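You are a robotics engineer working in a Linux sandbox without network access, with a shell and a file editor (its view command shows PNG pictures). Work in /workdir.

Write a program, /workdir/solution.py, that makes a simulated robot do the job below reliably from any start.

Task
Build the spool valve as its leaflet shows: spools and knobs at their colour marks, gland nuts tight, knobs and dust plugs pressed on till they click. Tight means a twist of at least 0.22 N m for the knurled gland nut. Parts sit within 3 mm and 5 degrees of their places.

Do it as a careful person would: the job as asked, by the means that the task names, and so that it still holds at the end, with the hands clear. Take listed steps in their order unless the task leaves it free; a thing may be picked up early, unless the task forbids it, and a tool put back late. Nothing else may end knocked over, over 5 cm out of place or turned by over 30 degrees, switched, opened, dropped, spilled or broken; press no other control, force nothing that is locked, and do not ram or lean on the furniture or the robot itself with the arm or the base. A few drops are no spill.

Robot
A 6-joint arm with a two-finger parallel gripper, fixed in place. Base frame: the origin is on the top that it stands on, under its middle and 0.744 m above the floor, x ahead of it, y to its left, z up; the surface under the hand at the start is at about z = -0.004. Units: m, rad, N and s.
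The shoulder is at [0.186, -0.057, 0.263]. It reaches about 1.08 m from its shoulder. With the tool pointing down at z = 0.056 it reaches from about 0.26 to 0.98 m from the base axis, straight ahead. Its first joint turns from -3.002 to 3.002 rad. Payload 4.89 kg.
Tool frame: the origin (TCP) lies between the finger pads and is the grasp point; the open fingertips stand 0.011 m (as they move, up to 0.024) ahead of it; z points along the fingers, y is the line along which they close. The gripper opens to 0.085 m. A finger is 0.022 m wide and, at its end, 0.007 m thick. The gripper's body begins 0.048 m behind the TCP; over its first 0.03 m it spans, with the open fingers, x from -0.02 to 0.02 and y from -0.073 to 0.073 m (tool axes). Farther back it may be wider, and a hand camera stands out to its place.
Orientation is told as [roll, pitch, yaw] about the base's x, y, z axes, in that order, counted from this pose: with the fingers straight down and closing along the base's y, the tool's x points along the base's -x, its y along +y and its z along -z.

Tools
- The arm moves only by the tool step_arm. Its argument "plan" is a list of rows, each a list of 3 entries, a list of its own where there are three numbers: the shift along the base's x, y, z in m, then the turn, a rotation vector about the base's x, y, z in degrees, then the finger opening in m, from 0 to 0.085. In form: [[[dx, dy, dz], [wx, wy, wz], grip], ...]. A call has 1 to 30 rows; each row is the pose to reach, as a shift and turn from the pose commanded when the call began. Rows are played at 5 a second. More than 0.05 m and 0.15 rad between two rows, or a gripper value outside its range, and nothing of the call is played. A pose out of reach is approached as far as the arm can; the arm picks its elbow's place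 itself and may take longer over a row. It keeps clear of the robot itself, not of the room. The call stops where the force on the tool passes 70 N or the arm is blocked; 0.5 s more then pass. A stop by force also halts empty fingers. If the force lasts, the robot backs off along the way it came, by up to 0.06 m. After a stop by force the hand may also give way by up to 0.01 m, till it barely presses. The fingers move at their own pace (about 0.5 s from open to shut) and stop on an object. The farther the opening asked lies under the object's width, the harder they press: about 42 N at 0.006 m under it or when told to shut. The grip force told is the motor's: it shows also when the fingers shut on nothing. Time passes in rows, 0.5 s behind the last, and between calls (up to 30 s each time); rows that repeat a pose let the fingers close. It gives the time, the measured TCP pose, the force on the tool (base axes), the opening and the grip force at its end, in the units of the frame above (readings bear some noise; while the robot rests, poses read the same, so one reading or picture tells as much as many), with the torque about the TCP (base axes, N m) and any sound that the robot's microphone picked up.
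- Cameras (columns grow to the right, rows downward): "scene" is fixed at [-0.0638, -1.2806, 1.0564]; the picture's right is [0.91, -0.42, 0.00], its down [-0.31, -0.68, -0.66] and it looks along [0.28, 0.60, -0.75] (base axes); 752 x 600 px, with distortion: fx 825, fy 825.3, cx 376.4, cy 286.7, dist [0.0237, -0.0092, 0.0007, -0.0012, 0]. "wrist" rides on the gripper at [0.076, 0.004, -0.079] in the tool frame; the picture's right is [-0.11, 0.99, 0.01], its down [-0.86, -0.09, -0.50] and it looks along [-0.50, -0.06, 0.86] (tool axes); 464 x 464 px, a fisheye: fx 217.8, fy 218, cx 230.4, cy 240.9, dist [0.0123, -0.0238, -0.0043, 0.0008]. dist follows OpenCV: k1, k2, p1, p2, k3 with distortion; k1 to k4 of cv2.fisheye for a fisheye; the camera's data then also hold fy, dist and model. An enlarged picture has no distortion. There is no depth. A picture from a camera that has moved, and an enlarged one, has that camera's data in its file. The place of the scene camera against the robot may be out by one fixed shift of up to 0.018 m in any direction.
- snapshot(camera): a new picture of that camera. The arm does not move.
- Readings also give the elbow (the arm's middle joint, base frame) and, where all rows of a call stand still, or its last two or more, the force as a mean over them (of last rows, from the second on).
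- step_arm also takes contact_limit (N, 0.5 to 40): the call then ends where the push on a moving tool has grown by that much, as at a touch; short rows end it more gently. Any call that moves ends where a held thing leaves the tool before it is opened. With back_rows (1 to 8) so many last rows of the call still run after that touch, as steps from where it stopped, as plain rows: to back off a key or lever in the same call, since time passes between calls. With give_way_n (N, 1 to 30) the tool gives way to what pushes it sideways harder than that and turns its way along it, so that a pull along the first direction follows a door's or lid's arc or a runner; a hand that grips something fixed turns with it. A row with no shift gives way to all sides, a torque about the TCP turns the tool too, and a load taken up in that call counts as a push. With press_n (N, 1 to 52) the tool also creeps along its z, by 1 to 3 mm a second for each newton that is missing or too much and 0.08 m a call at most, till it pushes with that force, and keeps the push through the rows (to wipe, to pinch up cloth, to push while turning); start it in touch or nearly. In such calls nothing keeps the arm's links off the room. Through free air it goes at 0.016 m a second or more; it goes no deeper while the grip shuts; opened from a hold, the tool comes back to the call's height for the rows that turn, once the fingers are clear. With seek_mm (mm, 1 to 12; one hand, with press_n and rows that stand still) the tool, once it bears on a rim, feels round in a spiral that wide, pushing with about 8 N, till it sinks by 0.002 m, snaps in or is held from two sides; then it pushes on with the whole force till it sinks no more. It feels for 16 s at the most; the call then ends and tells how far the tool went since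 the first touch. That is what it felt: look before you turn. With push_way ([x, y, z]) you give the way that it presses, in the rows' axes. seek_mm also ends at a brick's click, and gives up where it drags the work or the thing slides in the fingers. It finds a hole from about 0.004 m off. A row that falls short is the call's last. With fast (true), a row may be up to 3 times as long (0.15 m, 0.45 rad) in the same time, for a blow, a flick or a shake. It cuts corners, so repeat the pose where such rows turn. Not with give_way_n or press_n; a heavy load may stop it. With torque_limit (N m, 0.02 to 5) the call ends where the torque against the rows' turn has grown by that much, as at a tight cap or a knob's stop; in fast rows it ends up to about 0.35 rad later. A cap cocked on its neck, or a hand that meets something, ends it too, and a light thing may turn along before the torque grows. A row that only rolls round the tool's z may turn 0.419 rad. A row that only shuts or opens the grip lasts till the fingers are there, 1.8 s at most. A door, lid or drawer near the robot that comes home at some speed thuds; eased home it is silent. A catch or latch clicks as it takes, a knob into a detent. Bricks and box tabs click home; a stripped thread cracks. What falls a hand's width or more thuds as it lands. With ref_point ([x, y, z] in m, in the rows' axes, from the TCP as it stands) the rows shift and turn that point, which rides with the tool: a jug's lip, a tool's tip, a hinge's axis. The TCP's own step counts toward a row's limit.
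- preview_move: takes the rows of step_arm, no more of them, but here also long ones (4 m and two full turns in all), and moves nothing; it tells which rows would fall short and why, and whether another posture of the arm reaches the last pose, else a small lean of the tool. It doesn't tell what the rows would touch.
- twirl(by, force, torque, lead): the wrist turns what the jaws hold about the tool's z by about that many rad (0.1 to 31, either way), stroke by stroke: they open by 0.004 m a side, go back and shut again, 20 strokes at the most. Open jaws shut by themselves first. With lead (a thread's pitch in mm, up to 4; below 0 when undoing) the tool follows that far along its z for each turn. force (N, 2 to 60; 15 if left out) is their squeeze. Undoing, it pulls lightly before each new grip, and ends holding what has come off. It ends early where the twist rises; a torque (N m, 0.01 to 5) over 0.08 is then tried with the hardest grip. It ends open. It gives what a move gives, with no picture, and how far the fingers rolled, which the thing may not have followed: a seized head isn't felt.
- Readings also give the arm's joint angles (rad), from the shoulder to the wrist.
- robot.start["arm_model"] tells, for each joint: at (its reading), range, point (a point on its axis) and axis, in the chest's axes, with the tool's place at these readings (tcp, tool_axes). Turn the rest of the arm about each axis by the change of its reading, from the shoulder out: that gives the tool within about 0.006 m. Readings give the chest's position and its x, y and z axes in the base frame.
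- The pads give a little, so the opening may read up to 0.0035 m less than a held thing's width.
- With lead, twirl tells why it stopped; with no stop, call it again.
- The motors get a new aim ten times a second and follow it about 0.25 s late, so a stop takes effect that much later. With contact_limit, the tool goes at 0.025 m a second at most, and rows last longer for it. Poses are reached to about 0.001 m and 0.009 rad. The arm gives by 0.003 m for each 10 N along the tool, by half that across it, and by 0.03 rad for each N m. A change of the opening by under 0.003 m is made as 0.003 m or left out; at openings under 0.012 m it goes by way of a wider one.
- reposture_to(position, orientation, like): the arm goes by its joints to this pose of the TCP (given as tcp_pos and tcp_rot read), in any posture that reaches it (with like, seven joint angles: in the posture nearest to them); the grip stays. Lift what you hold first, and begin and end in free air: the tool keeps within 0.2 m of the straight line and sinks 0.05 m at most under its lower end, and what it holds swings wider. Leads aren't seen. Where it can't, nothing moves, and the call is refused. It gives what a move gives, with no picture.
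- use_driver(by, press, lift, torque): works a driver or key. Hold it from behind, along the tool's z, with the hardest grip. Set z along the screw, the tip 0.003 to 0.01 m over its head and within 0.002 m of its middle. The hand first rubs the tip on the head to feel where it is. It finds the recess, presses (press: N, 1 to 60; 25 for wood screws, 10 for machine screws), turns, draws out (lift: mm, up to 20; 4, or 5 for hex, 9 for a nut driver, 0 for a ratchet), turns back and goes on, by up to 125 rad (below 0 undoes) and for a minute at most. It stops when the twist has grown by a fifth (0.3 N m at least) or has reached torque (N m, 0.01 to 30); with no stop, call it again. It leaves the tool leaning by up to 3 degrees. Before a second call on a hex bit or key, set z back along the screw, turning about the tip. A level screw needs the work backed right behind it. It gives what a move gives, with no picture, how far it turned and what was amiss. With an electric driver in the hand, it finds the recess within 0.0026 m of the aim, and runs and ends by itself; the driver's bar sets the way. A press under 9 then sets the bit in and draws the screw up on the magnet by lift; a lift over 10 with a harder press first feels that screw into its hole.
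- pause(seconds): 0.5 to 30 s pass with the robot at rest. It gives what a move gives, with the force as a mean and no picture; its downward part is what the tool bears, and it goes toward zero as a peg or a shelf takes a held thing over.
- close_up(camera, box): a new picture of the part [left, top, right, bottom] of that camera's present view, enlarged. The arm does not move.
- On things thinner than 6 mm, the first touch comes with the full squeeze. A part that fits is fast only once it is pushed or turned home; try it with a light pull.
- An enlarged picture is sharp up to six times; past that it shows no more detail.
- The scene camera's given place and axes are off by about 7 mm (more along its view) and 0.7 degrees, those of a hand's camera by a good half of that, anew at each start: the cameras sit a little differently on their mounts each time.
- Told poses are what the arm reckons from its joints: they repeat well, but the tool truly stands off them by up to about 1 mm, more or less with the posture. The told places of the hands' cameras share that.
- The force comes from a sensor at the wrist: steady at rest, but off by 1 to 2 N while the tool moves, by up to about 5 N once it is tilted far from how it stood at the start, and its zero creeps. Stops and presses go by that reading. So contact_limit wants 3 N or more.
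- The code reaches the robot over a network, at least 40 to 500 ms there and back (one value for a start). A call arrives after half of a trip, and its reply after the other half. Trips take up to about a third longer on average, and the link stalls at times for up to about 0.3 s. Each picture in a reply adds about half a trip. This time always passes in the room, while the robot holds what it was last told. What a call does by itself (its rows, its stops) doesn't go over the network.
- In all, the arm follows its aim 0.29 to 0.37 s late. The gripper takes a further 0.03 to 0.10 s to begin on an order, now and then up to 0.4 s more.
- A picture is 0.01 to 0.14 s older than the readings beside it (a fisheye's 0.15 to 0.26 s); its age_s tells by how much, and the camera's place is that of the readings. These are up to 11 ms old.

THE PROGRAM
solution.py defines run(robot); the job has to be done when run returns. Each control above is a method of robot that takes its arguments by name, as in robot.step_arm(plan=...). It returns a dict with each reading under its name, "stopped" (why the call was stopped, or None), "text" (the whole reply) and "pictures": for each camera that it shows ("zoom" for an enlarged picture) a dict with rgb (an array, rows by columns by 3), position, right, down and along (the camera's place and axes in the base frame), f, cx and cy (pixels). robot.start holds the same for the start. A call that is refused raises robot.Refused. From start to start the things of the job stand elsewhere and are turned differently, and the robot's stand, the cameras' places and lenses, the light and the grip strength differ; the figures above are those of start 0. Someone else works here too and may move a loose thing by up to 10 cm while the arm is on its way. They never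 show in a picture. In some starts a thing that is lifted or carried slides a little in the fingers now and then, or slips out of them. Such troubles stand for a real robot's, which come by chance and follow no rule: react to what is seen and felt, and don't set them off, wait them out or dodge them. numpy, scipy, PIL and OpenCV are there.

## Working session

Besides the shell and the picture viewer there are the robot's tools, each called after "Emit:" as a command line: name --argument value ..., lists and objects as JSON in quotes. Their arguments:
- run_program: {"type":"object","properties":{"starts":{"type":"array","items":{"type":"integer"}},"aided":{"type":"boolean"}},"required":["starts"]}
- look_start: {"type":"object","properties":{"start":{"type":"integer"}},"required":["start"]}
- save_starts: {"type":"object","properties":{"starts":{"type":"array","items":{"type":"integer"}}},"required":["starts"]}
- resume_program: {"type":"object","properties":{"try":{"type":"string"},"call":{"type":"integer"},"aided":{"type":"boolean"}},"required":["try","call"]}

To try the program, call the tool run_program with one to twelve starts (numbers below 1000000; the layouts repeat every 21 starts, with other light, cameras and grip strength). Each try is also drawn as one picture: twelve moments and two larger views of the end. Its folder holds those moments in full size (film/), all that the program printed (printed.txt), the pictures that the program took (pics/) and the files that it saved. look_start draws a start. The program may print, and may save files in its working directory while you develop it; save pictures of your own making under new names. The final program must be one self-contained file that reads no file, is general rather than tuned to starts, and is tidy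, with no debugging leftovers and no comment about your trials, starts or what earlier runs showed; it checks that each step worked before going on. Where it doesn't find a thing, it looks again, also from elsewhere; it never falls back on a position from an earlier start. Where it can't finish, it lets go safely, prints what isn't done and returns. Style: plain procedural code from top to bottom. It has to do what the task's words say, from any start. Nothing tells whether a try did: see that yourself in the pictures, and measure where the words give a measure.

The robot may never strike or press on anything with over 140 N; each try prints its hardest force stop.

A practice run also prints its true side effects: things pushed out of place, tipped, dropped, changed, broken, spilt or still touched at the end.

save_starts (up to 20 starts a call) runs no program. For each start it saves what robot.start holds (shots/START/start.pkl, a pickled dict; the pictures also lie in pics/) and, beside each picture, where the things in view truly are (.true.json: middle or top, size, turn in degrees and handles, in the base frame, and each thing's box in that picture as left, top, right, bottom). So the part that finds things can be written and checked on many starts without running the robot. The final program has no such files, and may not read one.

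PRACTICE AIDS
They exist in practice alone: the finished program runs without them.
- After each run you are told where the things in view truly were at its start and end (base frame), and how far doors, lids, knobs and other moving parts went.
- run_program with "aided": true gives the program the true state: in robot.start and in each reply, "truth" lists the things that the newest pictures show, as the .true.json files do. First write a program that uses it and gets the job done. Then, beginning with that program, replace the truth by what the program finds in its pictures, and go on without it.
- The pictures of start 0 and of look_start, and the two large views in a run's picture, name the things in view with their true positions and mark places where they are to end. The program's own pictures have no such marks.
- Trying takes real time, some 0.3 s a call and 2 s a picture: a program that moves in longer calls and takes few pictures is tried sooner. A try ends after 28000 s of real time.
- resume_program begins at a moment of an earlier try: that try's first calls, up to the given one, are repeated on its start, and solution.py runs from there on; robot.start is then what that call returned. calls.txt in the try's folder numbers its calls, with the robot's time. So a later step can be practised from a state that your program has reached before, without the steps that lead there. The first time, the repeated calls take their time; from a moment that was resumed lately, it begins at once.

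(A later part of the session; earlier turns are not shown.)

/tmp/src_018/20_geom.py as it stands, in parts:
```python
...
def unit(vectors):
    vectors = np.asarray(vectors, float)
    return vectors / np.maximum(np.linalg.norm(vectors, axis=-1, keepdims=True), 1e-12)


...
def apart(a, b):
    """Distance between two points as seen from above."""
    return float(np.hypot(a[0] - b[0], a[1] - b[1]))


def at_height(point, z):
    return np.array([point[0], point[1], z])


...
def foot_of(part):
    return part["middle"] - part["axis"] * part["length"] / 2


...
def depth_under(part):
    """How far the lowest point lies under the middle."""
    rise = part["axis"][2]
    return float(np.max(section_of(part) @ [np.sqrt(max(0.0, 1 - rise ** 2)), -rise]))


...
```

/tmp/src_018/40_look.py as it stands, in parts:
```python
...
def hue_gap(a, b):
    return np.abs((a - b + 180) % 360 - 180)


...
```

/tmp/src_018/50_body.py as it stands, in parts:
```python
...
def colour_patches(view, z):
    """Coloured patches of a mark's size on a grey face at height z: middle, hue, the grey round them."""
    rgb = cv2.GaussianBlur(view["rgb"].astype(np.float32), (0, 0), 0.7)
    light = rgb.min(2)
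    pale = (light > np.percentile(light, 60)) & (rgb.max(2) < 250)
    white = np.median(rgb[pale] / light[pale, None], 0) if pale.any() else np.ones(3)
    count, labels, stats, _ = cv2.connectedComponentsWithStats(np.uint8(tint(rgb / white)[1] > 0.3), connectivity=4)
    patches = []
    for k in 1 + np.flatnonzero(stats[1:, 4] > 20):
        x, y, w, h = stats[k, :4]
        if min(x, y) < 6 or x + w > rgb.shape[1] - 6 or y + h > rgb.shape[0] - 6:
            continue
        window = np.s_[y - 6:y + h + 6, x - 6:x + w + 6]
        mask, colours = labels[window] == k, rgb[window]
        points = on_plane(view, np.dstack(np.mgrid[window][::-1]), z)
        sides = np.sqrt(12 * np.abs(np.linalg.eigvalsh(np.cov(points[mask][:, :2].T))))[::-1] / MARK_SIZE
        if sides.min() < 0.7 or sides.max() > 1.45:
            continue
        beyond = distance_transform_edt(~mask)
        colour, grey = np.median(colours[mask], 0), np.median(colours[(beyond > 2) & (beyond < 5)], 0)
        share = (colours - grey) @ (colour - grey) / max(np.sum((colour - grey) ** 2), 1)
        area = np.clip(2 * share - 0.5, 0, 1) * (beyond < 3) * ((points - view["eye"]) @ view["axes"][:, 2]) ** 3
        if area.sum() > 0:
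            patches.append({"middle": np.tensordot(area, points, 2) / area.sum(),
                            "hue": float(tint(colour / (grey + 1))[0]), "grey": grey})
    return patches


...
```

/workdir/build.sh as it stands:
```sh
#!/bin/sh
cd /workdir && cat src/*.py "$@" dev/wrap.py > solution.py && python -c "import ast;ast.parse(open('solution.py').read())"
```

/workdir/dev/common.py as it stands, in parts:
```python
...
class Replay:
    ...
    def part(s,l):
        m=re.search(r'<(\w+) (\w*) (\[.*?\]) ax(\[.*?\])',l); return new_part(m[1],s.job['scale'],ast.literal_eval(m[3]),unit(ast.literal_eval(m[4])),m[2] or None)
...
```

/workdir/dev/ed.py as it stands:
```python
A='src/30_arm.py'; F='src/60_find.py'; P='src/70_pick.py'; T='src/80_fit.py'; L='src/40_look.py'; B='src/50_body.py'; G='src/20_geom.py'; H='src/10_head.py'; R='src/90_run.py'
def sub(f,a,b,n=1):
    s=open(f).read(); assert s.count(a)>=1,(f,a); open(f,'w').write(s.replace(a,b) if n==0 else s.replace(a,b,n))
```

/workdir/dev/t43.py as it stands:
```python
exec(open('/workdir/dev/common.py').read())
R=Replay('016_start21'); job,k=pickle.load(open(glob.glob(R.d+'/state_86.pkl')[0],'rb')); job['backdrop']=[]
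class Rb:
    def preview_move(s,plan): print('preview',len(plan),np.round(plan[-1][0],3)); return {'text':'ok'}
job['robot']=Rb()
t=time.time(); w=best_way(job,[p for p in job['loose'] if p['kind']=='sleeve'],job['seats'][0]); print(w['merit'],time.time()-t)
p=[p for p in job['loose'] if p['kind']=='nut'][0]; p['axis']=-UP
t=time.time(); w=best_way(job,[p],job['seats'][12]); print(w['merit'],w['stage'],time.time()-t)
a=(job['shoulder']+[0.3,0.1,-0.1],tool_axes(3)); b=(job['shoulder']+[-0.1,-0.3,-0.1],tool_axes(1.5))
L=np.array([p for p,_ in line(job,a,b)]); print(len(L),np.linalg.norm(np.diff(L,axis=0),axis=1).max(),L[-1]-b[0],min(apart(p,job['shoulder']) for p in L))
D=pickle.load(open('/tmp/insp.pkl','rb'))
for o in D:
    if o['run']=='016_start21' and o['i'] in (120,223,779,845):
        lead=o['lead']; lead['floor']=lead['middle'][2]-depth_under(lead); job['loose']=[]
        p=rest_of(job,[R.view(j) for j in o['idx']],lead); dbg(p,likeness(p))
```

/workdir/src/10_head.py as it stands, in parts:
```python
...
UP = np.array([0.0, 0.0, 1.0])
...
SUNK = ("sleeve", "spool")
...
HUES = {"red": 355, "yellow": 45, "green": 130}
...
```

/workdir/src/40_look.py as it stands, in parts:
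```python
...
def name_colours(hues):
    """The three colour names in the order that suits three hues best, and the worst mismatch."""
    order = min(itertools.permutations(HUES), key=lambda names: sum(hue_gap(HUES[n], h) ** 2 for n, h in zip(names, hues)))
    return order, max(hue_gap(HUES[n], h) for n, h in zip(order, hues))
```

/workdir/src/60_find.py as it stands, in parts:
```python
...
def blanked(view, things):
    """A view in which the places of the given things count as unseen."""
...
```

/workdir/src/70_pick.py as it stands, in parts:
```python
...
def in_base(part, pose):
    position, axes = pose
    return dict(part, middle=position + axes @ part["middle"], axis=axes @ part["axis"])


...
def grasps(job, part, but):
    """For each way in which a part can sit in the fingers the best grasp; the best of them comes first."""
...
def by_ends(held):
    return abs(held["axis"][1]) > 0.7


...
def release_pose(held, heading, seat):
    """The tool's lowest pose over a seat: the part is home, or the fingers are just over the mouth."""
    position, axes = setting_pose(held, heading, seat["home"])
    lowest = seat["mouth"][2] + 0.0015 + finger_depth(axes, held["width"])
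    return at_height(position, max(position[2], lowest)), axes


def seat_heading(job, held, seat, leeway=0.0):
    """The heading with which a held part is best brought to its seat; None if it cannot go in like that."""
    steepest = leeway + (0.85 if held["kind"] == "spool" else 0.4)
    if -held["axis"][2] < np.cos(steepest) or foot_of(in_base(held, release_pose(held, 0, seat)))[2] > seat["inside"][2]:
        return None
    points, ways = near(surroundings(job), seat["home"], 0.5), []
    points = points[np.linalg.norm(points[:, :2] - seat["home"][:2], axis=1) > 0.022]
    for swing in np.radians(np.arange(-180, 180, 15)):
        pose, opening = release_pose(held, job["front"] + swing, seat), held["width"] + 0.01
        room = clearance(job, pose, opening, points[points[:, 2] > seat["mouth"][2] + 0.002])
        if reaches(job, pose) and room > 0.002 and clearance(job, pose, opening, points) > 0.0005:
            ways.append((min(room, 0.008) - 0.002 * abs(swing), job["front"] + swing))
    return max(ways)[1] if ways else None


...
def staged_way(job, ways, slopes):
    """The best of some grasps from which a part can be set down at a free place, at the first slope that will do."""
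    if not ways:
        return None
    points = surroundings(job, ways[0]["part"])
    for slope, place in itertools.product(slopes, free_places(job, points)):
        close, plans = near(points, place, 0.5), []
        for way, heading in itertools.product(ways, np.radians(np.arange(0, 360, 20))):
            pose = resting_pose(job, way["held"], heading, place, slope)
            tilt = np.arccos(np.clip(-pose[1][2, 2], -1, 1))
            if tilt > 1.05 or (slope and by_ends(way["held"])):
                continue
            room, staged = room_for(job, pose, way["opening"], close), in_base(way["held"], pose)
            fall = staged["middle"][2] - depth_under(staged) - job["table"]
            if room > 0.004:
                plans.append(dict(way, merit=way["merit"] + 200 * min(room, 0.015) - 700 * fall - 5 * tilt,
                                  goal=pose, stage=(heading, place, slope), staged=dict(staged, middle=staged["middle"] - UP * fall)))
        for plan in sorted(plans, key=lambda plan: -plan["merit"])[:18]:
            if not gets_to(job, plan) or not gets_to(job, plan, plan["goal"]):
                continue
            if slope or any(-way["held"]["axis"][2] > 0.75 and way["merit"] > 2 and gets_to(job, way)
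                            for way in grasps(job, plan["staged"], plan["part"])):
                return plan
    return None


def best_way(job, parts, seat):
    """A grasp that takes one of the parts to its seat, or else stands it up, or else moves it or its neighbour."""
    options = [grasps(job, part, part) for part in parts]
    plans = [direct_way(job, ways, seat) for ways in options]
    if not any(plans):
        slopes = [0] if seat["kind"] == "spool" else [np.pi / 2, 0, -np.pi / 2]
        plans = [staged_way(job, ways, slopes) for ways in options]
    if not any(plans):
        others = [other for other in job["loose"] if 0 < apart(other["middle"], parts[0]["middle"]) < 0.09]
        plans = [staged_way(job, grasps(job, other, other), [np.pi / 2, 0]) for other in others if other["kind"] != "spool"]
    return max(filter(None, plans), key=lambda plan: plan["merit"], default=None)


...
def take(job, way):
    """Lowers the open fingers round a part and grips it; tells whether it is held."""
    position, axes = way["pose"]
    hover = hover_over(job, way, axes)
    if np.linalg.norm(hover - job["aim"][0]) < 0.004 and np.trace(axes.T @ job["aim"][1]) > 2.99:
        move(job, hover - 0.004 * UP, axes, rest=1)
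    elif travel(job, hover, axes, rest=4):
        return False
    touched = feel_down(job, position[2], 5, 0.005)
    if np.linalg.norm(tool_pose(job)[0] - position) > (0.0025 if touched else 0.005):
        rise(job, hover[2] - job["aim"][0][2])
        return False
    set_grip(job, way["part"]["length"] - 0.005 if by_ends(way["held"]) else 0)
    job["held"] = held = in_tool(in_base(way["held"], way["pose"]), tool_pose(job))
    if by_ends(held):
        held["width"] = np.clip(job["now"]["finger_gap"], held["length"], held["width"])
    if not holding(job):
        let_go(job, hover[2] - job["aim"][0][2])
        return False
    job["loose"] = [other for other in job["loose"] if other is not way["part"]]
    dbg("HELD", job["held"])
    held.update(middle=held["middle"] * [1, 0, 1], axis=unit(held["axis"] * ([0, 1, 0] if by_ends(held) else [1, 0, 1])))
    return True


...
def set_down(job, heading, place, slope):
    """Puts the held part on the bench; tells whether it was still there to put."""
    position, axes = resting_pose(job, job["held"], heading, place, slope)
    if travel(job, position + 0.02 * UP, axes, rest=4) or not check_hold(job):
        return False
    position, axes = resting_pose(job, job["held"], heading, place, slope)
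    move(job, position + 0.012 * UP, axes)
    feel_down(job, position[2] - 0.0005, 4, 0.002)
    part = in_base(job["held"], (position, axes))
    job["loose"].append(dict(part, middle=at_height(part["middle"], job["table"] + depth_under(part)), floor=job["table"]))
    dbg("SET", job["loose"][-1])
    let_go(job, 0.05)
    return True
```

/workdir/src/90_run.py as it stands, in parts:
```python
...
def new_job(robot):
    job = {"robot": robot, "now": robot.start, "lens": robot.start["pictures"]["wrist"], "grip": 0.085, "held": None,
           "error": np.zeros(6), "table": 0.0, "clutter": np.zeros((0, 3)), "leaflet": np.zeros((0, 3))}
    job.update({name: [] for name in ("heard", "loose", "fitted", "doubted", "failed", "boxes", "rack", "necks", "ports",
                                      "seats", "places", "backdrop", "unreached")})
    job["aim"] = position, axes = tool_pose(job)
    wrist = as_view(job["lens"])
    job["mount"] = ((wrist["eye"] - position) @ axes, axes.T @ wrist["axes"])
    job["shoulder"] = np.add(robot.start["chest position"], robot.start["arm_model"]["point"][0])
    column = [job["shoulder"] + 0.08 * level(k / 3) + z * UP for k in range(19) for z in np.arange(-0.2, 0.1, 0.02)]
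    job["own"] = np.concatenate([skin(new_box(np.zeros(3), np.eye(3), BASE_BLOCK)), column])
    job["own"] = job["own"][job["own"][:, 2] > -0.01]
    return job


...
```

```bash
cd /workdir && cat src/60_find.py | cut -c1-200
```

```text
# ---------------------------------------------------------------- recognising the parts

def blanked(view, things):
    """A view in which the places of the given things count as unseen."""
    usable = view["usable"].copy()
    for thing in things:
        rim = cv2.convexHull(np.int32(np.clip(project(view, skin(thing)), -5000, 5000)))
        cv2.polylines(cv2.fillConvexPoly(usable, rim, 0), [rim], True, 0, 3)
    return dict(view, usable=usable)


def faces(views, point):
    """Of many wide views, those that look steeply down at a point."""
    return [view for view in views if len(views) < 3 or apart(point, view["eye"]) < view["eye"][2] - point[2]]


def scan(views, model, spots, screens=()):
    """How well a part's outline lies on edges, with its middle at each of the spots; 1 is usual."""
    found, length = np.zeros(len(spots)), np.zeros(len(spots))
    tiles = np.unique(np.floor(spots[:, :2] / (0.1 if lies(model) else 0.05)) @ [1, 1000], return_inverse=True)[1]
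    for tile in np.split(np.argsort(tiles), np.cumsum(np.bincount(tiles))[:-1]):
        centre = spots[tile].mean(0)
        for view in faces(views, centre):
            on_edges, in_view = match(view, dict(model, middle=centre), spots[tile] - centre, screens)
            found[tile] += on_edges
            length[tile] += in_view
    return found / (length + 0.06) / USUAL_SCORE[model["kind"]]


def paint_of(job, views, part):
    """A part's colour as seen: that of its upper surface, or of the band if it is a spool."""
    views, points = faces(views, part["middle"]), skin(part)
    along = (points - foot_of(part)) @ part["axis"]
    points += 0.3 * (foot_of(part) + np.outer(along, part["axis"]) - points)
    if part["kind"] == "spool":
        points = points[np.abs(along / part["scale"] - BAND_HEIGHT) < 0.004]
        views = [view for view in views if abs(unit(view["eye"] - points[0]) @ part["axis"]) < 0.94]
    else:
        points = points[points[:, 2] > points[:, 2].max() - 0.003]
    colours, screens = [np.zeros((1, 3))], [box for box in job["boxes"][:1] if not inside(box, part["middle"])]
    for view in views:
        pixels, seen = project(view, points), in_sight(points, view["eye"], screens)
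        colours.append(sample(view["shades"], pixels)[seen & (sample(view["usable"], pixels) > 0)])
    return np.median(np.concatenate(colours), 0) / job["white"]


def looks_right(job, views, part):
    """Whether the colour seen at a part's place suits its kind."""
    paint = paint_of(job, views, part)
    hue, saturation = tint(paint + 12 * (part["kind"] == "nut"))
    middle, spread, least, most = PAINTS[part["colour"] or part["kind"]]
    if part["kind"] == "spool":
        least = 0.12
    if lies(part) and part["kind"] in ("sleeve", "bush"):
        middle, spread, least, most = middle + 10, spread + 10, least / 2, 1.0
    return paint.max() > (2 if part["kind"] == "nut" else 12) and hue_gap(hue, middle) <= spread and least <= saturation <= most


def rest_axes(kind, slopes=(0,)):
    """The ways a part may point: upright, upside down, or lying at one of the slopes."""
    angles = np.linspace(0, 2 * np.pi, 72 if kind == "spool" else 24, endpoint=False)
    axes = [UP] + [-UP] * (kind != "spool")
    axes += [np.cos(slope) * level(angle) + np.sin(slope) * UP for slope in slopes for angle in angles]
    return [axis for axis in axes if kind not in SYMMETRIC or axis @ [1e-6, 1e-3, 1] > 0]


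def rack_screen(job, part):
    """What hides the foot of a spool that stands in its rack."""
    if part["kind"] != "spool" or lies(part):
        return []
    return [new_box(at_height(part["middle"], job["table"]), np.eye(3), [2, 2, RACK_HEIGHT * job["scale"]])]


def rested(job, part, axis, floor):
    """A part turned to an axis and resting at the height of a floor."""
    part = dict(part, axis=axis, floor=floor)
    height = floor + depth_under(part) + RACK_FLOOR * job["scale"] * len(rack_screen(job, part))
    return dict(part, middle=at_height(part["middle"], height))


def missing(job):
    """Kind and colour of each part that is neither fitted nor known to lie about."""
    wanted = [(seat["kind"], seat["colour"]) for seat in job["seats"]]
    for part in job["loose"] + job["fitted"]:
        if (part["kind"], part["colour"]) in wanted:
            wanted.remove((part["kind"], part["colour"]))
    return wanted


def changed(views, points):
    """For each point, the share of the wide views on it in which it looks other than at first."""
    other, seen = 1e-6, 1e-6
    for view in views:
        pixels = project(view, points)
        weight = sample(view["usable"], pixels) * (unit(view["eye"] - points)[..., 2] > 0.7)
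        other += weight * sample(view["changed"], pixels)
        seen += weight
    return other / seen


def candidates(job, views, grid, fallen):
    """Missing parts that the views seem to show over a grid of places, each with its score."""
    found, active = [], np.maximum(changed(views, grid + 0.012 * UP), changed(views, grid + 0.05 * UP)) > 0.3
    for kind in (kind for kind in ORDER if kind in dict(missing(job)) and active.any()):
        models = [rested(job, new_part(kind, job["scale"], grid[0, 0]), axis, grid[0, 0, 2])
                  for axis in (rest_axes(kind) if fallen else [UP])]
        scores = np.zeros((len(models), *active.shape), np.float32)
        scores[:, active] = [scan(views, model, grid[active] + model["middle"] - grid[0, 0], rack_screen(job, model))
                             for model in models]
        best, which = scores.max(0), scores.argmax(0)
        peaks = np.argwhere((best == maximum_filter(best, 9)) & (best > 0.3))
        for cell in sorted(map(tuple, peaks), key=lambda cell: -best[cell])[:120]:
            model = models[which[cell]]
            for colour in sorted({colour for name, colour in missing(job) if name == kind}):
                part = dict(model, middle=at_height(grid[cell], model["middle"][2]), colour=colour)
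                if looks_right(job, views, part):
                    found.append(dict(part, score=best[cell] * min(1, changed(views, skin(part)).mean() + 0.2)))
    return found


def coarse(view, point, size):
    """A close view made smaller, so that a pixel has a size at a point and edges are found from farther off."""
    by = max(1, round(size * view["f"] / np.linalg.norm(point - view["eye"])))
    return prepare({**view, "rgb": cv2.resize(view["rgb"], None, fx=1 / by, fy=1 / by, interpolation=cv2.INTER_AREA),
                    "usable": cv2.resize(view["usable"], None, fx=1 / by, fy=1 / by),
                    "f": view["f"] / by, "centre": (view["centre"] + 0.5) / by - 0.5})


def best_places(views, models, shifts, screens=(), size=0.0006):
    """Each model at the shift that suits some close views best; the best model comes first."""
    views, placed = [coarse(view, models[0]["middle"], size) for view in views], []
    for model in models:
        found, length = np.sum([match(view, model, shifts, screens, 0.002) for view in views], 0)
        scores = found / (length + 0.03)
        placed.append(dict(model, middle=model["middle"] + shifts[scores.argmax()], score=scores.max()))
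    return sorted(placed, key=lambda part: -part["score"])


def likeness(part):
    """How well a placed part matches the pictures, by its fine and its coarse edges."""
    return min(part["fit"], (part["fit"] + part["score"]) / 2)


def lattice(first, second, reach, step=0.001):
    """Shifts in two directions."""
    steps = np.arange(-reach, reach + step / 2, step)
    return np.array(list(itertools.product(steps, steps))) @ [first, second]


def locate(job, part):
    """A loose part's exact place from a close view; None if it is not there as it was thought to be."""
    view = close_view(job, part["middle"], part["length"] / 2 + 0.032)
    screens, flat = job["boxes"][:1] + rack_screen(job, part), np.eye(3)[:2]
    axes = [turn(UP * 0.05 * k) @ part["axis"] for k in range(-3, 4)] if lies(part) else [part["axis"]]
    axes += [-part["axis"]] * (part["kind"] in ("nut", *PRESSED) and "inspected" not in part)
    models = best_places([view], [dict(part, axis=axis) for axis in axes], lattice(*flat, 0.012), screens)
    seen = max((refine([view], model, flat, [UP] * lies(part), screens) for model in models), key=likeness)
    dbg("LOCATE", seen, "moved", (seen["middle"] - part["middle"]) * 1000, tint(paint_of(job, [view], seen)))
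    fits = seen["fit"] > 0.65 * part.get("inspected", 1) and seen["axis"] @ part["axis"] > 0
    return seen if fits and looks_right(job, [view], seen) else None


def sees(job, pose, part):
    """Whether neither the body nor the rack hides a part from the wrist camera at a pose."""
    points = skin(part)
    points = points[points[:, 2] > points[:, 2].max() - 0.012][::3]
    return in_sight(points, pose[0] + pose[1] @ job["mount"][0], job["boxes"][:1] + job["rack"]).mean() > 0.9


def rest_of(job, views, lead):
    """How a part rests near the place of a lead, as some close views show it best."""
    others = [thing for thing in job["loose"] + job["fitted"] if apart(thing["middle"], lead["middle"]) < 0.05]
    screens = job["boxes"][:1] + (rack_screen(job, lead) or job["rack"])
    models = [rested(job, lead, axis, lead["floor"]) for axis in rest_axes(lead["kind"], np.arange(-3, 4) * 0.3)]
    models = best_places(views, models, lattice(*np.eye(3)[:2], 0.018, 0.0012), screens, 0.0012)
    rough, fits = [coarse(view, lead["middle"], 0.0012) for view in views], []
    for part in models[:8] + [model for model in models if not 0.1 < abs(model["axis"][2]) < 0.9][:6]:
        for pictures in (rough, views):
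            part = refine(pictures, part, np.eye(3), axes_round(part["axis"]).T[:2], screens + others)
        sunk = skin(part)[:, 2].min() < lead["floor"] - 0.0035 or inside(job["boxes"][0], skin(part)).mean() > 0.4
        fits.append(dict(part, fit=0) if sunk else part)
    return max(best_places(views, fits, np.zeros((1, 3)), screens + others, 0.0012), key=likeness)


def inspect(job, lead):
    """Looks at a doubtful find from several sides; gives the part as it rests there, or None."""
    views, points = [], surroundings(job)
    spot = at_height(lead["middle"], lead["floor"] + max(0.1, lead["length"] + 0.05))
    poses = within_reach(job, [(spot, tool_axes(job["front"] + swing)) for swing in np.arange(-4, 5) * 0.7], 0.13)
    poses = [raised(job, pose, 0, points) for pose in poses]
    poses = sorted([pose for pose in poses if sees(job, pose, lead)] or poses, key=lambda pose: posture(job, pose)[0])
    for pose in poses[::1 + (len(poses) > 5)]:
        travel(job, *pose, grip=0, rest=4)
        views.append(close_view(job, lead["middle"], lead["length"] / 2 + 0.035))
    if not views:
        return None
    part = rest_of(job, views, lead)
    dbg("INSPECT", lead, "->", part, looks_right(job, views, part), len(views), [])
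    if not lies(part):
        part["axis"] = UP * (1 if part["kind"] in SYMMETRIC else np.sign(part["axis"][2]))
    return dict(part, inspected=part["fit"]) if likeness(part) > 0.48 and looks_right(job, views, part) else None


# ---------------------------------------------------------------- searching the bench

def overlaps(part, other):
    """Whether the axis of one part runs through the other."""
    for first, second in ((part, other), (other, part)):
        local = (np.linspace(foot_of(first), top_of(first), 9) - second["middle"]) @ axes_round(second["axis"])
        beyond = np.maximum(np.hypot(*local.T[:2]) - second["radius"], np.abs(local[:, 2]) - second["length"] / 2)
        if beyond[1:-1].min() < 0.001:
            return True
    return False


def is_new(job, part):
    known = any(overlaps(part, other) for other in job["loose"] + job["fitted"])
    return not known and (part["kind"], part["colour"]) in missing(job)


def doubts(job, part):
    """How often a part of this kind was thought to be at this place, but was not."""
    return sum(overlaps(part, other) for other in job["doubted"] if other["kind"] == part["kind"])


def try_leads(job, leads, least, sure=np.inf):
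    """Adds the finds that hold true to the loose parts, the likeliest first; doubtful ones are inspected."""
    wrong = []
    for lead in sorted(leads, key=lambda lead: -lead["score"]):
        if len(wrong) < 5 and lead["score"] > least and is_new(job, lead) and not any(overlaps(lead, w) for w in wrong):
            part = lead if lead["score"] > sure else inspect(job, lead)
            if part and is_new(job, part):
                job["loose"].append(part)
                dbg("FOUND", part)
            else:
                wrong.append(lead)
    job["doubted"] += wrong


def list_parts(job, views, grid):
    """Looks for the missing parts: first upright on the bench, then fallen, faint, on the body or on the rack."""
    leads = candidates(job, [blanked(view, job["boxes"][:1]) for view in views], grid, False)
    try_leads(job, [lead for lead in leads if not doubts(job, lead)], 0.8 if job["backdrop"] else 0.5, 0.8)
    place_rack(job)
    views = [blanked(view, job["loose"] + [part for part in job["fitted"] if part["kind"] not in SUNK]) for view in views]
    leads = candidates(job, [blanked(view, job["boxes"][:1]) for view in views], grid, True)
    for box in job["boxes"][:1] + job["rack"]:
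        leads = [lead for lead in leads if rack_screen(job, lead) or not inside(box, lead["middle"])]
        leads += candidates(job, views, new_grid(box["middle"] + UP * box["half"][2], box["axes"], box["half"]), True)
    try_leads(job, [dict(lead, score=lead["score"] - 0.05 * doubts(job, lead)) for lead in leads], 0.25)
    place_rack(job)
    tidy_clutter(job)


def stereo_points(job, first, second):
    """Points that stand above the bench, from two wide views taken side by side."""
    base = second["eye"] - first["eye"]
    left, right = (straighten(job, view["picture"], unit(base), 170) for view in (first, second))
    span = left["f"] * np.linalg.norm(base)
    least, count = int(span / (left["eye"][2] - job["table"] + 0.03)), 128
    pair = []
    for view in (left, right):
        dimmed = np.log(np.float32(view["rgb"]) + 25)
        detail = np.uint8(np.clip(128 + 150 * (dimmed - cv2.GaussianBlur(dimmed, (0, 0), 6)), 0, 255))
        pair.append(cv2.copyMakeBorder(detail, 0, 0, least + count, 0, cv2.BORDER_CONSTANT))
    matcher = cv2.StereoSGBM_create(least, count, 5, P1=600, P2=2400, disp12MaxDiff=1, uniquenessRatio=15,
                                    speckleWindowSize=60, speckleRange=1)
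    shifts = matcher.compute(*pair)[:, least + count:] / 16
    edges = prepare(left)["edges"]
    strength = np.linalg.norm(edges, axis=2)
    rows, columns = np.nonzero((shifts > least) & (strength > 0.7) & (edges[..., 0] > -0.9 * strength))
    pixels, shifts = np.stack([columns, rows], 1), shifts[rows, columns]
    points = left["eye"] + rays_of(left, pixels) * (span / shifts)[:, None]
    seen = (columns > shifts) & (right["usable"][rows, np.maximum(columns - shifts, 0).astype(int)] > 0)
    return points[seen & (points[:, 2] > job["table"] + 0.018)]


def tidy_clutter(job):
    """Takes the points that belong to known things out of the clutter."""
    for thing in job["loose"] + job["boxes"]:
        distances = cKDTree(skin(thing)[:, :2]).query(job["clutter"][:, :2])[0]
        job["clutter"] = job["clutter"][distances > max(0.012, thing.get("radius", 0.025))]


def map_clutter(job, views):
    """Points on the other things on the bench; each is seen by two pairs of views."""
    pairs = [(a, b) for a, b in itertools.combinations(views, 2) if 0.05 < apart(a["eye"], b["eye"]) < 0.21]
    cells = [np.unique(np.round(stereo_points(job, *pair) / 0.004), axis=0) for pair in pairs]
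    cells, counts = np.unique(np.concatenate(cells), axis=0, return_counts=True)
    job["clutter"] = cells[counts > 1] * 0.004


def place_leaflet(job):
    """Puts the whole leaflet among the obstacles; the clutter holds only its lower part."""
    foot = at_height(job["origin"], job["table"])
    along, back, up = ((job["clutter"] - foot) @ job["axes"]).T
    on_it = (back > 0.15) & (up > 0.04) & (np.abs(along) < 0.3)
    if on_it.sum() > 100:
        a, b, c = least_squares(lambda x: (x[0] * along + x[1] * up + x[2] - back)[on_it], [0, 0.5, 0.2],
                                loss="cauchy", f_scale=0.004).x
        along, up = np.mgrid[along[on_it].min() - 0.02:along[on_it].max() + 0.03:0.01, 0:0.3:0.01].reshape(2, -1)
        job["leaflet"] = foot + np.stack([along, a * along + b * up + c, up], 1) @ job["axes"].T


def place_rack(job):
    """Puts the rack among the obstacles, under the three spools that stand in it."""
    spools = np.array([part["middle"] for part in job["loose"] if rack_screen(job, part)])
    if len(spools) == 3:
        first, last = max(itertools.combinations(spools, 2), key=lambda pair: apart(*pair))
        if apart(first, last) < 0.13:
            job["rack"] = [new_box(at_height(spools.mean(0), job["table"]), turn(UP * bearing(last - first)),
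                                   [0.75 * apart(first, last), 0.02, RACK_HEIGHT * job["scale"]])]


def new_grid(centre, axes, half):
    u, v = np.meshgrid(np.arange(-half[0], half[0], 0.002), np.arange(-half[1], half[1], 0.002))
    return centre + np.dstack([u, v]) @ axes[:, :2].T


def lookout(job, along, back, height):
    """A pose with the camera high over a place; far behind the body the hand turns away from the leaflet."""
    place = at_height(on_body(job, along, back, 0), job["table"] + height)
    return raised(job, camera_over(job, place, job["front"] + np.pi * (back > 0.1)), 0, surroundings(job))


def compared(job, view):
    """Adds to a wide view where it differs from the one that the first survey took from the same place."""
    view["changed"] = np.ones_like(view["usable"])
    for before in (before for before in job["backdrop"] if np.linalg.norm(before["eye"] - view["eye"]) < 0.005):
        pixels = project(before, on_plane(view, np.indices(view["usable"].shape).T, job["table"]))
        old, new = (np.log(shades + 25.0) for shades in (sample(before["shades"], pixels), view["shades"]))
        new -= np.median((new - old)[view["usable"] > 0], 0)
        gap = np.maximum(new - cv2.dilate(old, None), cv2.erode(old, None) - new).max(2)
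        view["changed"] = cv2.blur(np.float32((gap > 0.1) | (sample(before["usable"], pixels) == 0)), (9, 9))
    return view


def wide_views(job, poses):
    views = []
    for pose in poses:
        travel(job, *pose, grip=0, rest=4)
        views.append(compared(job, dict(wide_view(job), tool=pose)))
    return views


def survey(job, wider=0.0, higher=0.0):
    """Looks over the whole bench and lists the loose parts and the clutter anew."""
    row = np.arange(-0.32 - wider, 0.41 + wider, 0.08)
    places = [(along, -0.11 - wider) for along in row] + [(along, 0.085 + wider / 2) for along in row[::-1]]
    poses = [view["tool"] for view in job["backdrop"] if not wider]
    views = wide_views(job, poses or [lookout(job, *place, 0.27 + higher) for place in places])
    job["loose"] = []
    if not higher:
        map_clutter(job, views)
        place_leaflet(job)
    half = np.add((0.54, 0.32), wider + higher)
    list_parts(job, views, new_grid(on_body(job, 0.04, -0.05, -BODY_HEIGHT), job["axes"], half))
    job["places"] = job["places"] or [part["middle"][:2] for part in job["loose"] + job["necks"]]
    for view in views * (not job["backdrop"]):
        usable = blanked(view, job["loose"])["usable"] * (not missing(job))
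        job["backdrop"].append(dict(view, usable=usable, rgb=None, edges=None, changed=None, picture=None))


def look_round(job, point):
    """Looks again at the bench near a point, where something has moved or fallen."""
    aside = [abs((view["eye"] - point) @ job["axes"][:, 0]) for view in job["backdrop"]]
    views = wide_views(job, [job["backdrop"][k]["tool"] for k in sorted(np.argsort(aside)[:8])])
    job["loose"] = [part for part in job["loose"] if apart(part["middle"], point) > 0.15]
    centre = on_body(job, (point - job["origin"]) @ job["axes"][:, 0], -0.05, -BODY_HEIGHT)
    list_parts(job, views, new_grid(centre, job["axes"], (0.3, 0.32)))
    dbg("TRUTH", [(t["name"], t["centre"], t["tilt"]) for t in _TRUTH if t["tilt"] > 5], "missing", missing(job))


def look_again(job, part):
    """Looks for a part that does not rest as it was thought to: closely at its place, then round about."""
    job["loose"] = [other for other in job["loose"] if other is not part]
    seen = inspect(job, part) if doubts(job, part) < 2 else None
    job["doubted"].append(part)
    if seen and is_new(job, seen):
        job["loose"].append(seen)
    else:
        look_round(job, part["middle"])
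```

```bash
cd /workdir && cat > /tmp/e.py <<'EOF'
exec(open('dev/ed.py').read())
sub(L,'''    order = min(itertools.permutations(HUES), key=lambda names: sum(hue_gap(HUES[n], h) ** 2 for n, h in zip(names, hues)))
    return order, max(hue_gap(HUES[n], h) for n, h in zip(order, hues))''','''    gaps = {order: hue_gap(np.array([HUES[name] for name in order]), hues) for order in itertools.permutations(HUES)}
    order = min(gaps, key=lambda order: gaps[order] @ gaps[order])
    return order, gaps[order].max()''')
sub(F,'''    return paint.max() > (2 if part["kind"] == "nut" else 12) and hue_gap(hue, middle) <= spread and least <= saturation <= most''','''    lit = paint.max() > (2 if part["kind"] == "nut" else 12)
    return lit and hue_gap(hue, middle) <= spread and least <= saturation <= most''')
sub(F,'''    views = [blanked(view, job["loose"] + [part for part in job["fitted"] if part["kind"] not in SUNK]) for view in views]''','''    known = job["loose"] + [part for part in job["fitted"] if part["kind"] not in SUNK]
    views = [blanked(view, known) for view in views]''')
sub(P,'''    if -held["axis"][2] < np.cos(steepest) or foot_of(in_base(held, release_pose(held, 0, seat)))[2] > seat["inside"][2]:
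        return None''','''    deepest = foot_of(in_base(held, release_pose(held, 0, seat)))
    if -held["axis"][2] < np.cos(steepest) or deepest[2] > seat["inside"][2]:
        return None''')
sub(P,'''                plans.append(dict(way, merit=way["merit"] + 200 * min(room, 0.015) - 700 * fall - 5 * tilt,
                                  goal=pose, stage=(heading, place, slope), staged=dict(staged, middle=staged["middle"] - UP * fall)))''','''                merit = way["merit"] + 200 * min(room, 0.015) - 700 * fall - 5 * tilt
                staged["middle"] = staged["middle"] - UP * fall
                plans.append(dict(way, merit=merit, goal=pose, stage=(heading, place, slope), staged=staged))''')
sub(P,'''        others = [other for other in job["loose"] if 0 < apart(other["middle"], parts[0]["middle"]) < 0.09]
        plans = [staged_way(job, grasps(job, other, other), [np.pi / 2, 0]) for other in others if other["kind"] != "spool"]''','''        plans = [staged_way(job, grasps(job, other, other), [np.pi / 2, 0]) for other in job["loose"]
                 if other["kind"] != "spool" and 0 < apart(other["middle"], parts[0]["middle"]) < 0.09]''')
sub(P,'''    held.update(middle=held["middle"] * [1, 0, 1], axis=unit(held["axis"] * ([0, 1, 0] if by_ends(held) else [1, 0, 1])))''','''    held["middle"] = held["middle"] * [1, 0, 1]
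    held["axis"] = unit(held["axis"] * ([0, 1, 0] if by_ends(held) else [1, 0, 1]))''')
sub(P,'''    job["loose"].append(dict(part, middle=at_height(part["middle"], job["table"] + depth_under(part)), floor=job["table"]))''','''    part.update(middle=at_height(part["middle"], job["table"] + depth_under(part)), floor=job["table"])
    job["loose"].append(part)''')
sub(R,'''    job.update({name: [] for name in ("heard", "loose", "fitted", "doubted", "failed", "boxes", "rack", "necks", "ports",
                                      "seats", "places", "backdrop", "unreached")})''','''    job.update(heard=[], loose=[], fitted=[], doubted=[], failed=[], unreached=[], boxes=[], rack=[], necks=[],
               ports=[], seats=[], places=[], backdrop=[])''')
sub(B,'count, labels, stats, _ = cv2','_, labels, stats, _ = cv2')
EOF
python /tmp/e.py && ./build.sh && timeout 500 python dev/t43.py 2>&1 | cut -c1-200 | tail -20
```

```text
preview 18 [ 0.106  0.19  -0.042]
preview 19 [ 0.021  0.058 -0.042]
preview 16 [ 0.002  0.    -0.042]
9.66 0.9996404647827148
preview 24 [ 0.187 -0.474 -0.075]
preview 25 [-0.02  -0.153 -0.068]
preview 17 [-0.005 -0.179 -0.07 ]
4.596578855786196 (np.float64(2.0943951023931953), array([ 0.1833, -0.5539, -0.004 ]), 0) 1.915135383605957
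18 0.038876716311449344 [-0. -0.  0.] 0.3162277660168379
<sleeve  [0.3531, -0.2185, 0.0083] ax[-0.932, 0.361, -0.001] fit=0.8349 score=0.7427> 0.7888
<sleeve  [0.3216, -0.449, 0.0154] ax[0.29, 0.915, 0.28] fit=0.2678 score=0.1848> 0.2263
<seal  [0.3444, -0.4623, 0.0604] ax[0.0, -0.001, 1.0] fit=0.9653 score=0.6176> 0.7914
<seal  [0.3735, -0.441, 0.0602] ax[0.001, -0.001, 1.0] fit=0.9657 score=0.4508> 0.7082
```

```bash
cd /workdir && cat dev/drop.py | head -60; ./build.sh dev/drop.py; cp -r src /tmp/src_019; free -m | head -2; df -h /workdir | tail -1
```

```text
# ======== practice harness: lets parts fall on purpose ========
_DROP={'rng':None,'todo':False}
_play=play
def play(job,poses,grip=None,**o):
    if _DROP['todo'] and job['held'] and not o and len(poses)>8:
        _DROP['todo']=False; rng=_DROP['rng']
        k=int(rng.integers(2,min(len(poses)-3,12)))
        position,axes=job['aim']
        plan=[[(p-position).tolist(),np.degrees(turn_between(axes,a)).tolist(),0 if i<k else job['held']['width']+0.012] for i,(p,a) in enumerate(poses[:k+3])]
        take_reply(job,job['robot'].step_arm(plan=plan)); job['aim']=tool_pose(job)
        _play(job,[job['aim']]*3,0)
        dbg('DROP',job['held']['kind'],k,job['now']['finger_gap'])
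        return 'harness'
    return _play(job,poses,grip,**o)
_fit0=fit_part
def fit_part(job,seat):
    if _DROP['rng'] is None: _DROP['rng']=np.random.default_rng(int(job['lens']['rgb'].sum()))
    if any(not s['done'] and 'tried' in s and apart(s['home'],seat['home'])<0.01 for s in job['seats']): return
    seat['tried']=1
    _DROP['todo']=_DROP['rng'].random()<_P[seat['kind']]
    try: _fit0(job,seat)
    except Trouble as t:
        print('FAILED',t); dbg('FAILED',t); withdraw(job)
        if (seat['kind'],seat['colour']) in missing(job): job['fitted'].append(dict(part_at(job,seat),middle=np.array([5,5,0.])))
_P=dict(sleeve=.7,spool=.7,bush=.4,seal=.4,nut=.6,knob=.7,plug=.7)
               total        used        free      shared  buff/cache   available
Mem:            3984         368        3459          13         398        3616
/dev/vda        252G  7.0G   75G   9% /
```

Emit:
run_program --starts '[44,45,46,47,48,51,63]' --aided true

```text
start 44: the program ran to its end; ended at 2857 s after 1266 calls; force stops 0; side effects: none; picture: runs/019_start44/film.png
truly, at the start (base frame, m): steel sleeve middle [0.401, -0.625, 0.016], turned 11.0 degrees; brass guide bush middle [0.173, -0.641, -0.004], turned -150.0 degrees; seal ring middle [0.458, -0.567, -0.005], turned -134.0 degrees; red-banded spool middle [0.405, -0.335, 0.047], turned -12.0 degrees; steel sleeve middle [0.438, -0.439, 0.016], turned -51.0 degrees; brass guide bush middle [0.131, -0.373, -0.004], turned -116.0 degrees; seal ring middle [0.426, -0.716, -0.005], turned 8.0 degrees; yellow-banded spool middle [0.411, -0.227, 0.047], turned -135.0 degrees; steel sleeve middle [0.254, -0.346, 0.016], turned 96.0 degrees; brass guide bush middle [0.329, -0.363,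 -0.004], turned 29.0 degrees; seal ring middle [0.148, -0.272, -0.005], turned -133.0 degrees; green-banded spool middle [0.408, -0.281, 0.047], turned 101.0 degrees; knurled gland nut middle [0.224, -0.896, 0.001], turned -67.0 degrees; red knob middle [0.359, -0.746, 0.005], turned 23.0 degrees; knurled gland nut middle [0.288, -0.78, 0.001], turned -72.0 degrees; yellow knob middle [0.155, -0.794, 0.005], turned 166.0 degrees
truly, at the end (base frame, m): red-banded spool middle [0.334, -0.473, 0.049], turned 75.0 degrees; yellow-banded spool middle [0.331, -0.54, 0.049], turned -130.0 degrees; green-banded spool middle [0.328, -0.606, 0.049], turned 101.0 degrees; knurled gland nut middle [0.328, -0.606, 0.063], turned -53.0 degrees; red knob middle [0.334, -0.473, 0.103], turned 29.0 degrees; knurled gland nut middle [0.334, -0.473, 0.063], turned -119.0 degrees; yellow knob middle [0.331, -0.54, 0.103], turned 166.0 degrees; knurled gland nut middle [0.331, -0.54, 0.063], turned -5.0 degrees; green knob middle [0.328, -0.606, 0.103], turned 94.0 degrees; dust plug middle [0.43, -0.997, 0.001], turned -135.0 degrees; dust plug middle [0.283, -0.504, 0.054], turned 49.0 degrees; dusting brush middle [0.32, 0.193, 0.038], turned -138.0 degrees; cleaner bottle middle [0.418, 0.173, 0.04], turned -71.0 degrees; deburring stone middle [0.266, 0.169, 0.014], turned -92.0 degrees; paste tin middle [0.182, 0.217, 0.014], turned -130.0 degrees; care kit leaflet middle [0.647, 0.178, 0.119], turned -92.0 degrees
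FAILED the plug in port T was not found
The valve is built.

start 45: the program ran to its end; ended at 1927 s after 807 calls; force stops 0; side effects: none; picture: runs/019_start45/film.png
truly, at the start (base frame, m): steel sleeve middle [0.314, -0.624, 0.023], turned 148.0 degrees; brass guide bush middle [0.402, -0.738, 0.004], turned -2.0 degrees; seal ring middle [0.485, -0.463, 0.003], turned 71.0 degrees; red-banded spool middle [0.437, -0.291, 0.053], turned -89.0 degrees; steel sleeve middle [0.3, -0.162, 0.023], turned -49.0 degrees; brass guide bush middle [0.358, -0.293, 0.004], turned -169.0 degrees; seal ring middle [0.439, -0.397, 0.003], turned -1.0 degrees; yellow-banded spool middle [0.442, -0.188, 0.053], turned -172.0 degrees; steel sleeve middle [0.223, -0.45, 0.023], turned -159.0 degrees; brass guide bush middle [0.281, -0.337, 0.004], turned -45.0 degrees; seal ring middle [0.391, -0.6, 0.003], turned 124.0 degrees; green-banded spool middle [0.44, -0.239, 0.053], turned 86.0 degrees; knurled gland nut middle [0.446, -0.557, 0.008], turned 57.0 degrees; red knob middle [0.221, -0.798, 0.012], turned -42.0 degrees; knurled gland nut middle [0.229, -0.31, 0.008], turned 79.0 degrees; yellow knob middle [0.48, -0.756, 0.012], turned -93.0 degrees
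truly, at the end (base frame, m): red-banded spool middle [0.359, -0.4, 0.055], turned -89.0 degrees; yellow-banded spool middle [0.366, -0.464, 0.055], turned 126.0 degrees; green-banded spool middle [0.371, -0.527, 0.055], turned 85.0 degrees; knurled gland nut middle [0.371, -0.528, 0.068], turned 75.0 degrees; red knob middle [0.359, -0.4, 0.106], turned -43.0 degrees; knurled gland nut middle [0.365, -0.464, 0.068], turned 134.0 degrees; yellow knob middle [0.366, -0.464, 0.106], turned -102.0 degrees; knurled gland nut middle [0.359, -0.4, 0.068], turned -177.0 degrees; green knob middle [0.371, -0.527, 0.106], turned 61.0 degrees; dust plug middle [0.321, -0.5, 0.059], turned -96.0 degrees; dust plug middle [0.315, -0.436, 0.059], turned 26.0 degrees; valve leaflet middle [0.638, -0.465, 0.141], turned -80.0 degrees; spool holder middle [0.44, -0.239, 0.013], turned -93.0 degrees
The valve is built.

start 46: the program ran to its end; ended at 2136 s after 863 calls; force stops 0; side effects: valve guide on the floor; picture: runs/019_start46/film.png
truly, at the start (base frame, m): steel sleeve middle [0.229, -0.417, 0.02], turned 58.0 degrees; brass guide bush middle [0.369, -0.551, 0.0], turned 109.0 degrees; seal ring middle [0.367, -0.627, 0.0], turned 172.0 degrees; red-banded spool middle [0.386, -0.424, 0.051], turned 77.0 degrees; steel sleeve middle [0.311, -0.299, 0.02], turned 38.0 degrees; brass guide bush middle [0.395, -0.885, 0.0], turned -29.0 degrees; seal ring middle [0.106, -0.618, 0.0], turned -3.0 degrees; yellow-banded spool middle [0.381, -0.371, 0.051], turned 69.0 degrees; steel sleeve middle [0.127, -0.464, 0.02], turned -36.0 degrees; brass guide bush middle [0.118, -0.838, 0.0], turned -152.0 degrees; seal ring middle [0.359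, -0.757, 0.0], turned -149.0 degrees; green-banded spool middle [0.377, -0.318, 0.051], turned 82.0 degrees; knurled gland nut middle [0.179, -0.762, 0.005], turned 137.0 degrees; red knob middle [0.095, -0.798, 0.009], turned -97.0 degrees; knurled gland nut middle [0.32, -0.878, 0.005], turned -88.0 degrees; yellow knob middle [0.168, -0.457, 0.009], turned 96.0 degrees
truly, at the end (base frame, m): red-banded spool middle [0.28, -0.564, 0.053], turned 173.0 degrees; yellow-banded spool middle [0.275, -0.631, 0.053], turned 89.0 degrees; steel sleeve middle [0.27, -0.696, 0.028], turned -21.0 degrees; seal ring middle [0.377, -0.593, 0.0], turned 5.0 degrees; green-banded spool middle [0.269, -0.696, 0.053], turned 81.0 degrees; knurled gland nut middle [0.28, -0.564, 0.067], turned 30.0 degrees; red knob middle [0.28, -0.564, 0.106], turned -127.0 degrees; knurled gland nut middle [0.275, -0.63, 0.067], turned 121.0 degrees; yellow knob middle [0.275, -0.631, 0.106], turned 97.0 degrees; knurled gland nut middle [0.212, -0.921, 0.005], turned -116.0 degrees; green knob middle [0.122, -0.712, 0.009], turned 80.0 degrees; dust plug middle [0.224, -0.66, 0.057], turned 119.0 degrees; dust plug middle [0.229, -0.594, 0.057], turned -57.0 degrees; valve leaflet middle [0.553, -0.557, 0.136], turned -97.0 degrees; spool holder middle [0.381, -0.371, 0.01], turned -85.0 degrees
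FAILED the bush at green was not found
The valve is built.

start 47: the program ran to its end; ended at 6249 s after 3063 calls; force stops 0; side effects: none; picture: runs/019_start47/film.png
truly, at the start (base frame, m): steel sleeve middle [0.416, -0.272, 0.015], turned 10.0 degrees; brass guide bush middle [0.408, -0.008, -0.005], turned -21.0 degrees; seal ring middle [0.169, -0.195, -0.006], turned 172.0 degrees; red-banded spool middle [0.349, -0.034, 0.046], turned 27.0 degrees; steel sleeve middle [0.406, -0.448, 0.015], turned -7.0 degrees; brass guide bush middle [0.415, -0.396, -0.005], turned -139.0 degrees; seal ring middle [0.216, -0.29, -0.006], turned 66.0 degrees; yellow-banded spool middle [0.331, -0.14, 0.046], turned 139.0 degrees; steel sleeve middle [0.406, -0.337, 0.015], turned 113.0 degrees; brass guide bush middle [0.483, -0.629, -0.005], turned 21.0 degrees; seal ring middle [0.246, -0.687, -0.006], turned -89.0 degrees; green-banded spool middle [0.34, -0.087, 0.046], turned -25.0 degrees; knurled gland nut middle [0.268, -0.506, 0.0], turned 22.0 degrees; red knob middle [0.349, -0.647, 0.004], turned -93.0 degrees; knurled gland nut middle [0.154, -0.328, 0.0], turned 56.0 degrees; yellow knob middle [0.393, -0.55, 0.004], turned 118.0 degrees
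truly, at the end (base frame, m): 
FAILED the knob at yellow could not be fitted
The valve is built.

start 48: the program ran to its end; ended at 3798 s after 1863 calls; force stops 0; side effects: none; picture: runs/019_start48/film.png
truly, at the start (base frame, m): steel sleeve middle [0.173, -0.325, 0.018], turned 45.0 degrees; brass guide bush middle [0.179, -0.426, -0.002], turned -165.0 degrees; seal ring middle [0.149, -0.846, -0.003], turned -158.0 degrees; red-banded spool middle [0.393, -0.361, 0.048], turned -17.0 degrees; steel sleeve middle [0.314, -0.336, 0.018], turned -134.0 degrees; brass guide bush middle [0.179, -0.687, -0.002], turned 86.0 degrees; seal ring middle [0.186, -0.618, -0.003], turned -135.0 degrees; yellow-banded spool middle [0.396, -0.414, 0.048], turned 179.0 degrees; steel sleeve middle [0.21, -0.272, 0.018], turned 166.0 degrees; brass guide bush middle [0.212, -0.566, -0.002], turned -68.0 degrees; seal ring middle [0.37, -0.491, -0.003], turned 116.0 degrees; green-banded spool middle [0.389, -0.308, 0.048], turned -132.0 degrees; knurled gland nut middle [0.401, -0.768, 0.003], turned -141.0 degrees; red knob middle [0.242, -0.751, 0.007], turned 85.0 degrees; knurled gland nut middle [0.152, -0.77, 0.003], turned 62.0 degrees; yellow knob middle [0.127, -0.502, 0.007], turned -76.0 degrees
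truly, at the end (base frame, m): red-banded spool middle [0.307, -0.491, 0.05], turned -13.0 degrees; yellow-banded spool middle [0.309, -0.557, 0.05], turned 171.0 degrees; green-banded spool middle [0.31, -0.622, 0.05], turned -125.0 degrees; knurled gland nut middle [0.309, -0.557, 0.064], turned 46.0 degrees; red knob middle [0.297, -0.939, 0.005], turned -97.0 degrees; knurled gland nut middle [0.307, -0.491, 0.064], turned -125.0 degrees; yellow knob middle [0.309, -0.557, 0.103], turned -76.0 degrees; knurled gland nut middle [0.31, -0.622, 0.064], turned -138.0 degrees; green knob middle [0.31, -0.622, 0.103], turned 113.0 degrees; dust plug middle [0.261, -0.59, 0.055], turned -123.0 degrees; dust plug middle [0.26, -0.525, 0.055], turned 80.0 degrees; spool holder middle [0.393, -0.361, 0.007], turned -86.0 degrees; valve leaflet middle [0.602, -0.615, 0.131], turned -91.0 degrees
FAILED the knob at red was not found
The valve is built.

start 51: the program ran to its end; ended at 1984 s after 930 calls; force stops 0; side effects: none; picture: runs/019_start51/film.png
truly, at the start (base frame, m): steel sleeve middle [0.331, -0.191, 0.022], turned -71.0 degrees; brass guide bush middle [0.183, -0.227, 0.003], turned -58.0 degrees; seal ring middle [0.316, -0.729, 0.002], turned -159.0 degrees; red-banded spool middle [0.417, -0.315, 0.052], turned 90.0 degrees; steel sleeve middle [0.327, -0.329, 0.022], turned -169.0 degrees; brass guide bush middle [0.406, -0.734, 0.003], turned -98.0 degrees; seal ring middle [0.353, -0.254, 0.002], turned 146.0 degrees; yellow-banded spool middle [0.399, -0.363, 0.052], turned 126.0 degrees; steel sleeve middle [0.211, -0.385, 0.022], turned 35.0 degrees; brass guide bush middle [0.412, -0.492, 0.003], turned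 -120.0 degrees; seal ring middle [0.294, -0.376, 0.002], turned -160.0 degrees; green-banded spool middle [0.435, -0.267, 0.052], turned 80.0 degrees; knurled gland nut middle [0.238, -0.767, 0.008], turned -134.0 degrees; red knob middle [0.296, -0.797, 0.011], turned 84.0 degrees; knurled gland nut middle [0.272, -0.697, 0.008], turned 163.0 degrees; yellow knob middle [0.124, -0.66, 0.011], turned 72.0 degrees
truly, at the end (base frame, m): red-banded spool middle [0.308, -0.459, 0.053], turned 112.0 degrees; yellow-banded spool middle [0.304, -0.523, 0.053], turned 126.0 degrees; green-banded spool middle [0.299, -0.586, 0.054], turned 80.0 degrees; knurled gland nut middle [0.299, -0.586, 0.067], turned 28.0 degrees; red knob middle [0.308, -0.459, 0.105], turned 79.0 degrees; knurled gland nut middle [0.303, -0.523, 0.067], turned -130.0 degrees; yellow knob middle [0.304, -0.523, 0.105], turned 72.0 degrees; knurled gland nut middle [0.308, -0.459, 0.067], turned -173.0 degrees; green knob middle [0.299, -0.586, 0.105], turned -61.0 degrees; dust plug middle [0.259, -0.488, 0.058], turned 82.0 degrees; dust plug middle [0.255, -0.551, 0.058], turned 75.0 degrees; spool holder middle [0.417, -0.315, 0.012], turned -110.0 degrees; valve leaflet middle [0.604, -0.55, 0.131], turned -94.0 degrees
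The valve is built.

start 63: the program ran to its end; ended at 3103 s after 1295 calls; force stops 0; side effects: none; picture: runs/019_start63/film.png
truly, at the start (base frame, m): steel sleeve middle [0.302, -0.198, 0.021], turned -122.0 degrees; brass guide bush middle [0.365, -0.27, 0.001], turned 87.0 degrees; seal ring middle [0.494, -0.476, 0.0], turned 166.0 degrees; red-banded spool middle [0.458, -0.284, 0.052], turned 12.0 degrees; steel sleeve middle [0.197, -0.388, 0.021], turned -59.0 degrees; brass guide bush middle [0.452, -0.574, 0.001], turned -69.0 degrees; seal ring middle [0.387, -0.659, 0.0], turned -107.0 degrees; yellow-banded spool middle [0.438, -0.333, 0.052], turned -106.0 degrees; steel sleeve middle [0.217, -0.329, 0.021], turned 73.0 degrees; brass guide bush middle [0.227, -0.238, 0.001], turned 16.0 degrees; seal ring middle [0.543, -0.699, 0.0], turned 35.0 degrees; green-banded spool middle [0.479, -0.235, 0.052], turned 93.0 degrees; knurled gland nut middle [0.279, -0.844, 0.006], turned 167.0 degrees; red knob middle [0.309, -0.485, 0.01], turned -132.0 degrees; knurled gland nut middle [0.344, -0.698, 0.006], turned 63.0 degrees; yellow knob middle [0.256, -0.698, 0.01], turned -57.0 degrees
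truly, at the end (base frame, m): yellow-banded spool middle [0.393, -0.475, 0.054], turned -41.0 degrees; knurled gland nut middle [0.398, -0.541, 0.068], turned -88.0 degrees; red knob middle [0.386, -0.41, 0.107], turned -161.0 degrees; knurled gland nut middle [0.387, -0.41, 0.068], turned 138.0 degrees; yellow knob middle [0.393, -0.475, 0.107], turned -79.0 degrees; knurled gland nut middle [0.393, -0.475, 0.068], turned -89.0 degrees; green knob middle [0.398, -0.54, 0.107], turned -157.0 degrees; dust plug middle [0.347, -0.512, 0.058], turned 8.0 degrees; dust plug middle [0.342, -0.447, 0.058], turned -128.0 degrees; spool holder middle [0.458, -0.284, 0.011], turned -113.0 degrees; valve leaflet middle [0.673, -0.464, 0.124], turned -83.0 degrees
The valve is built.
```

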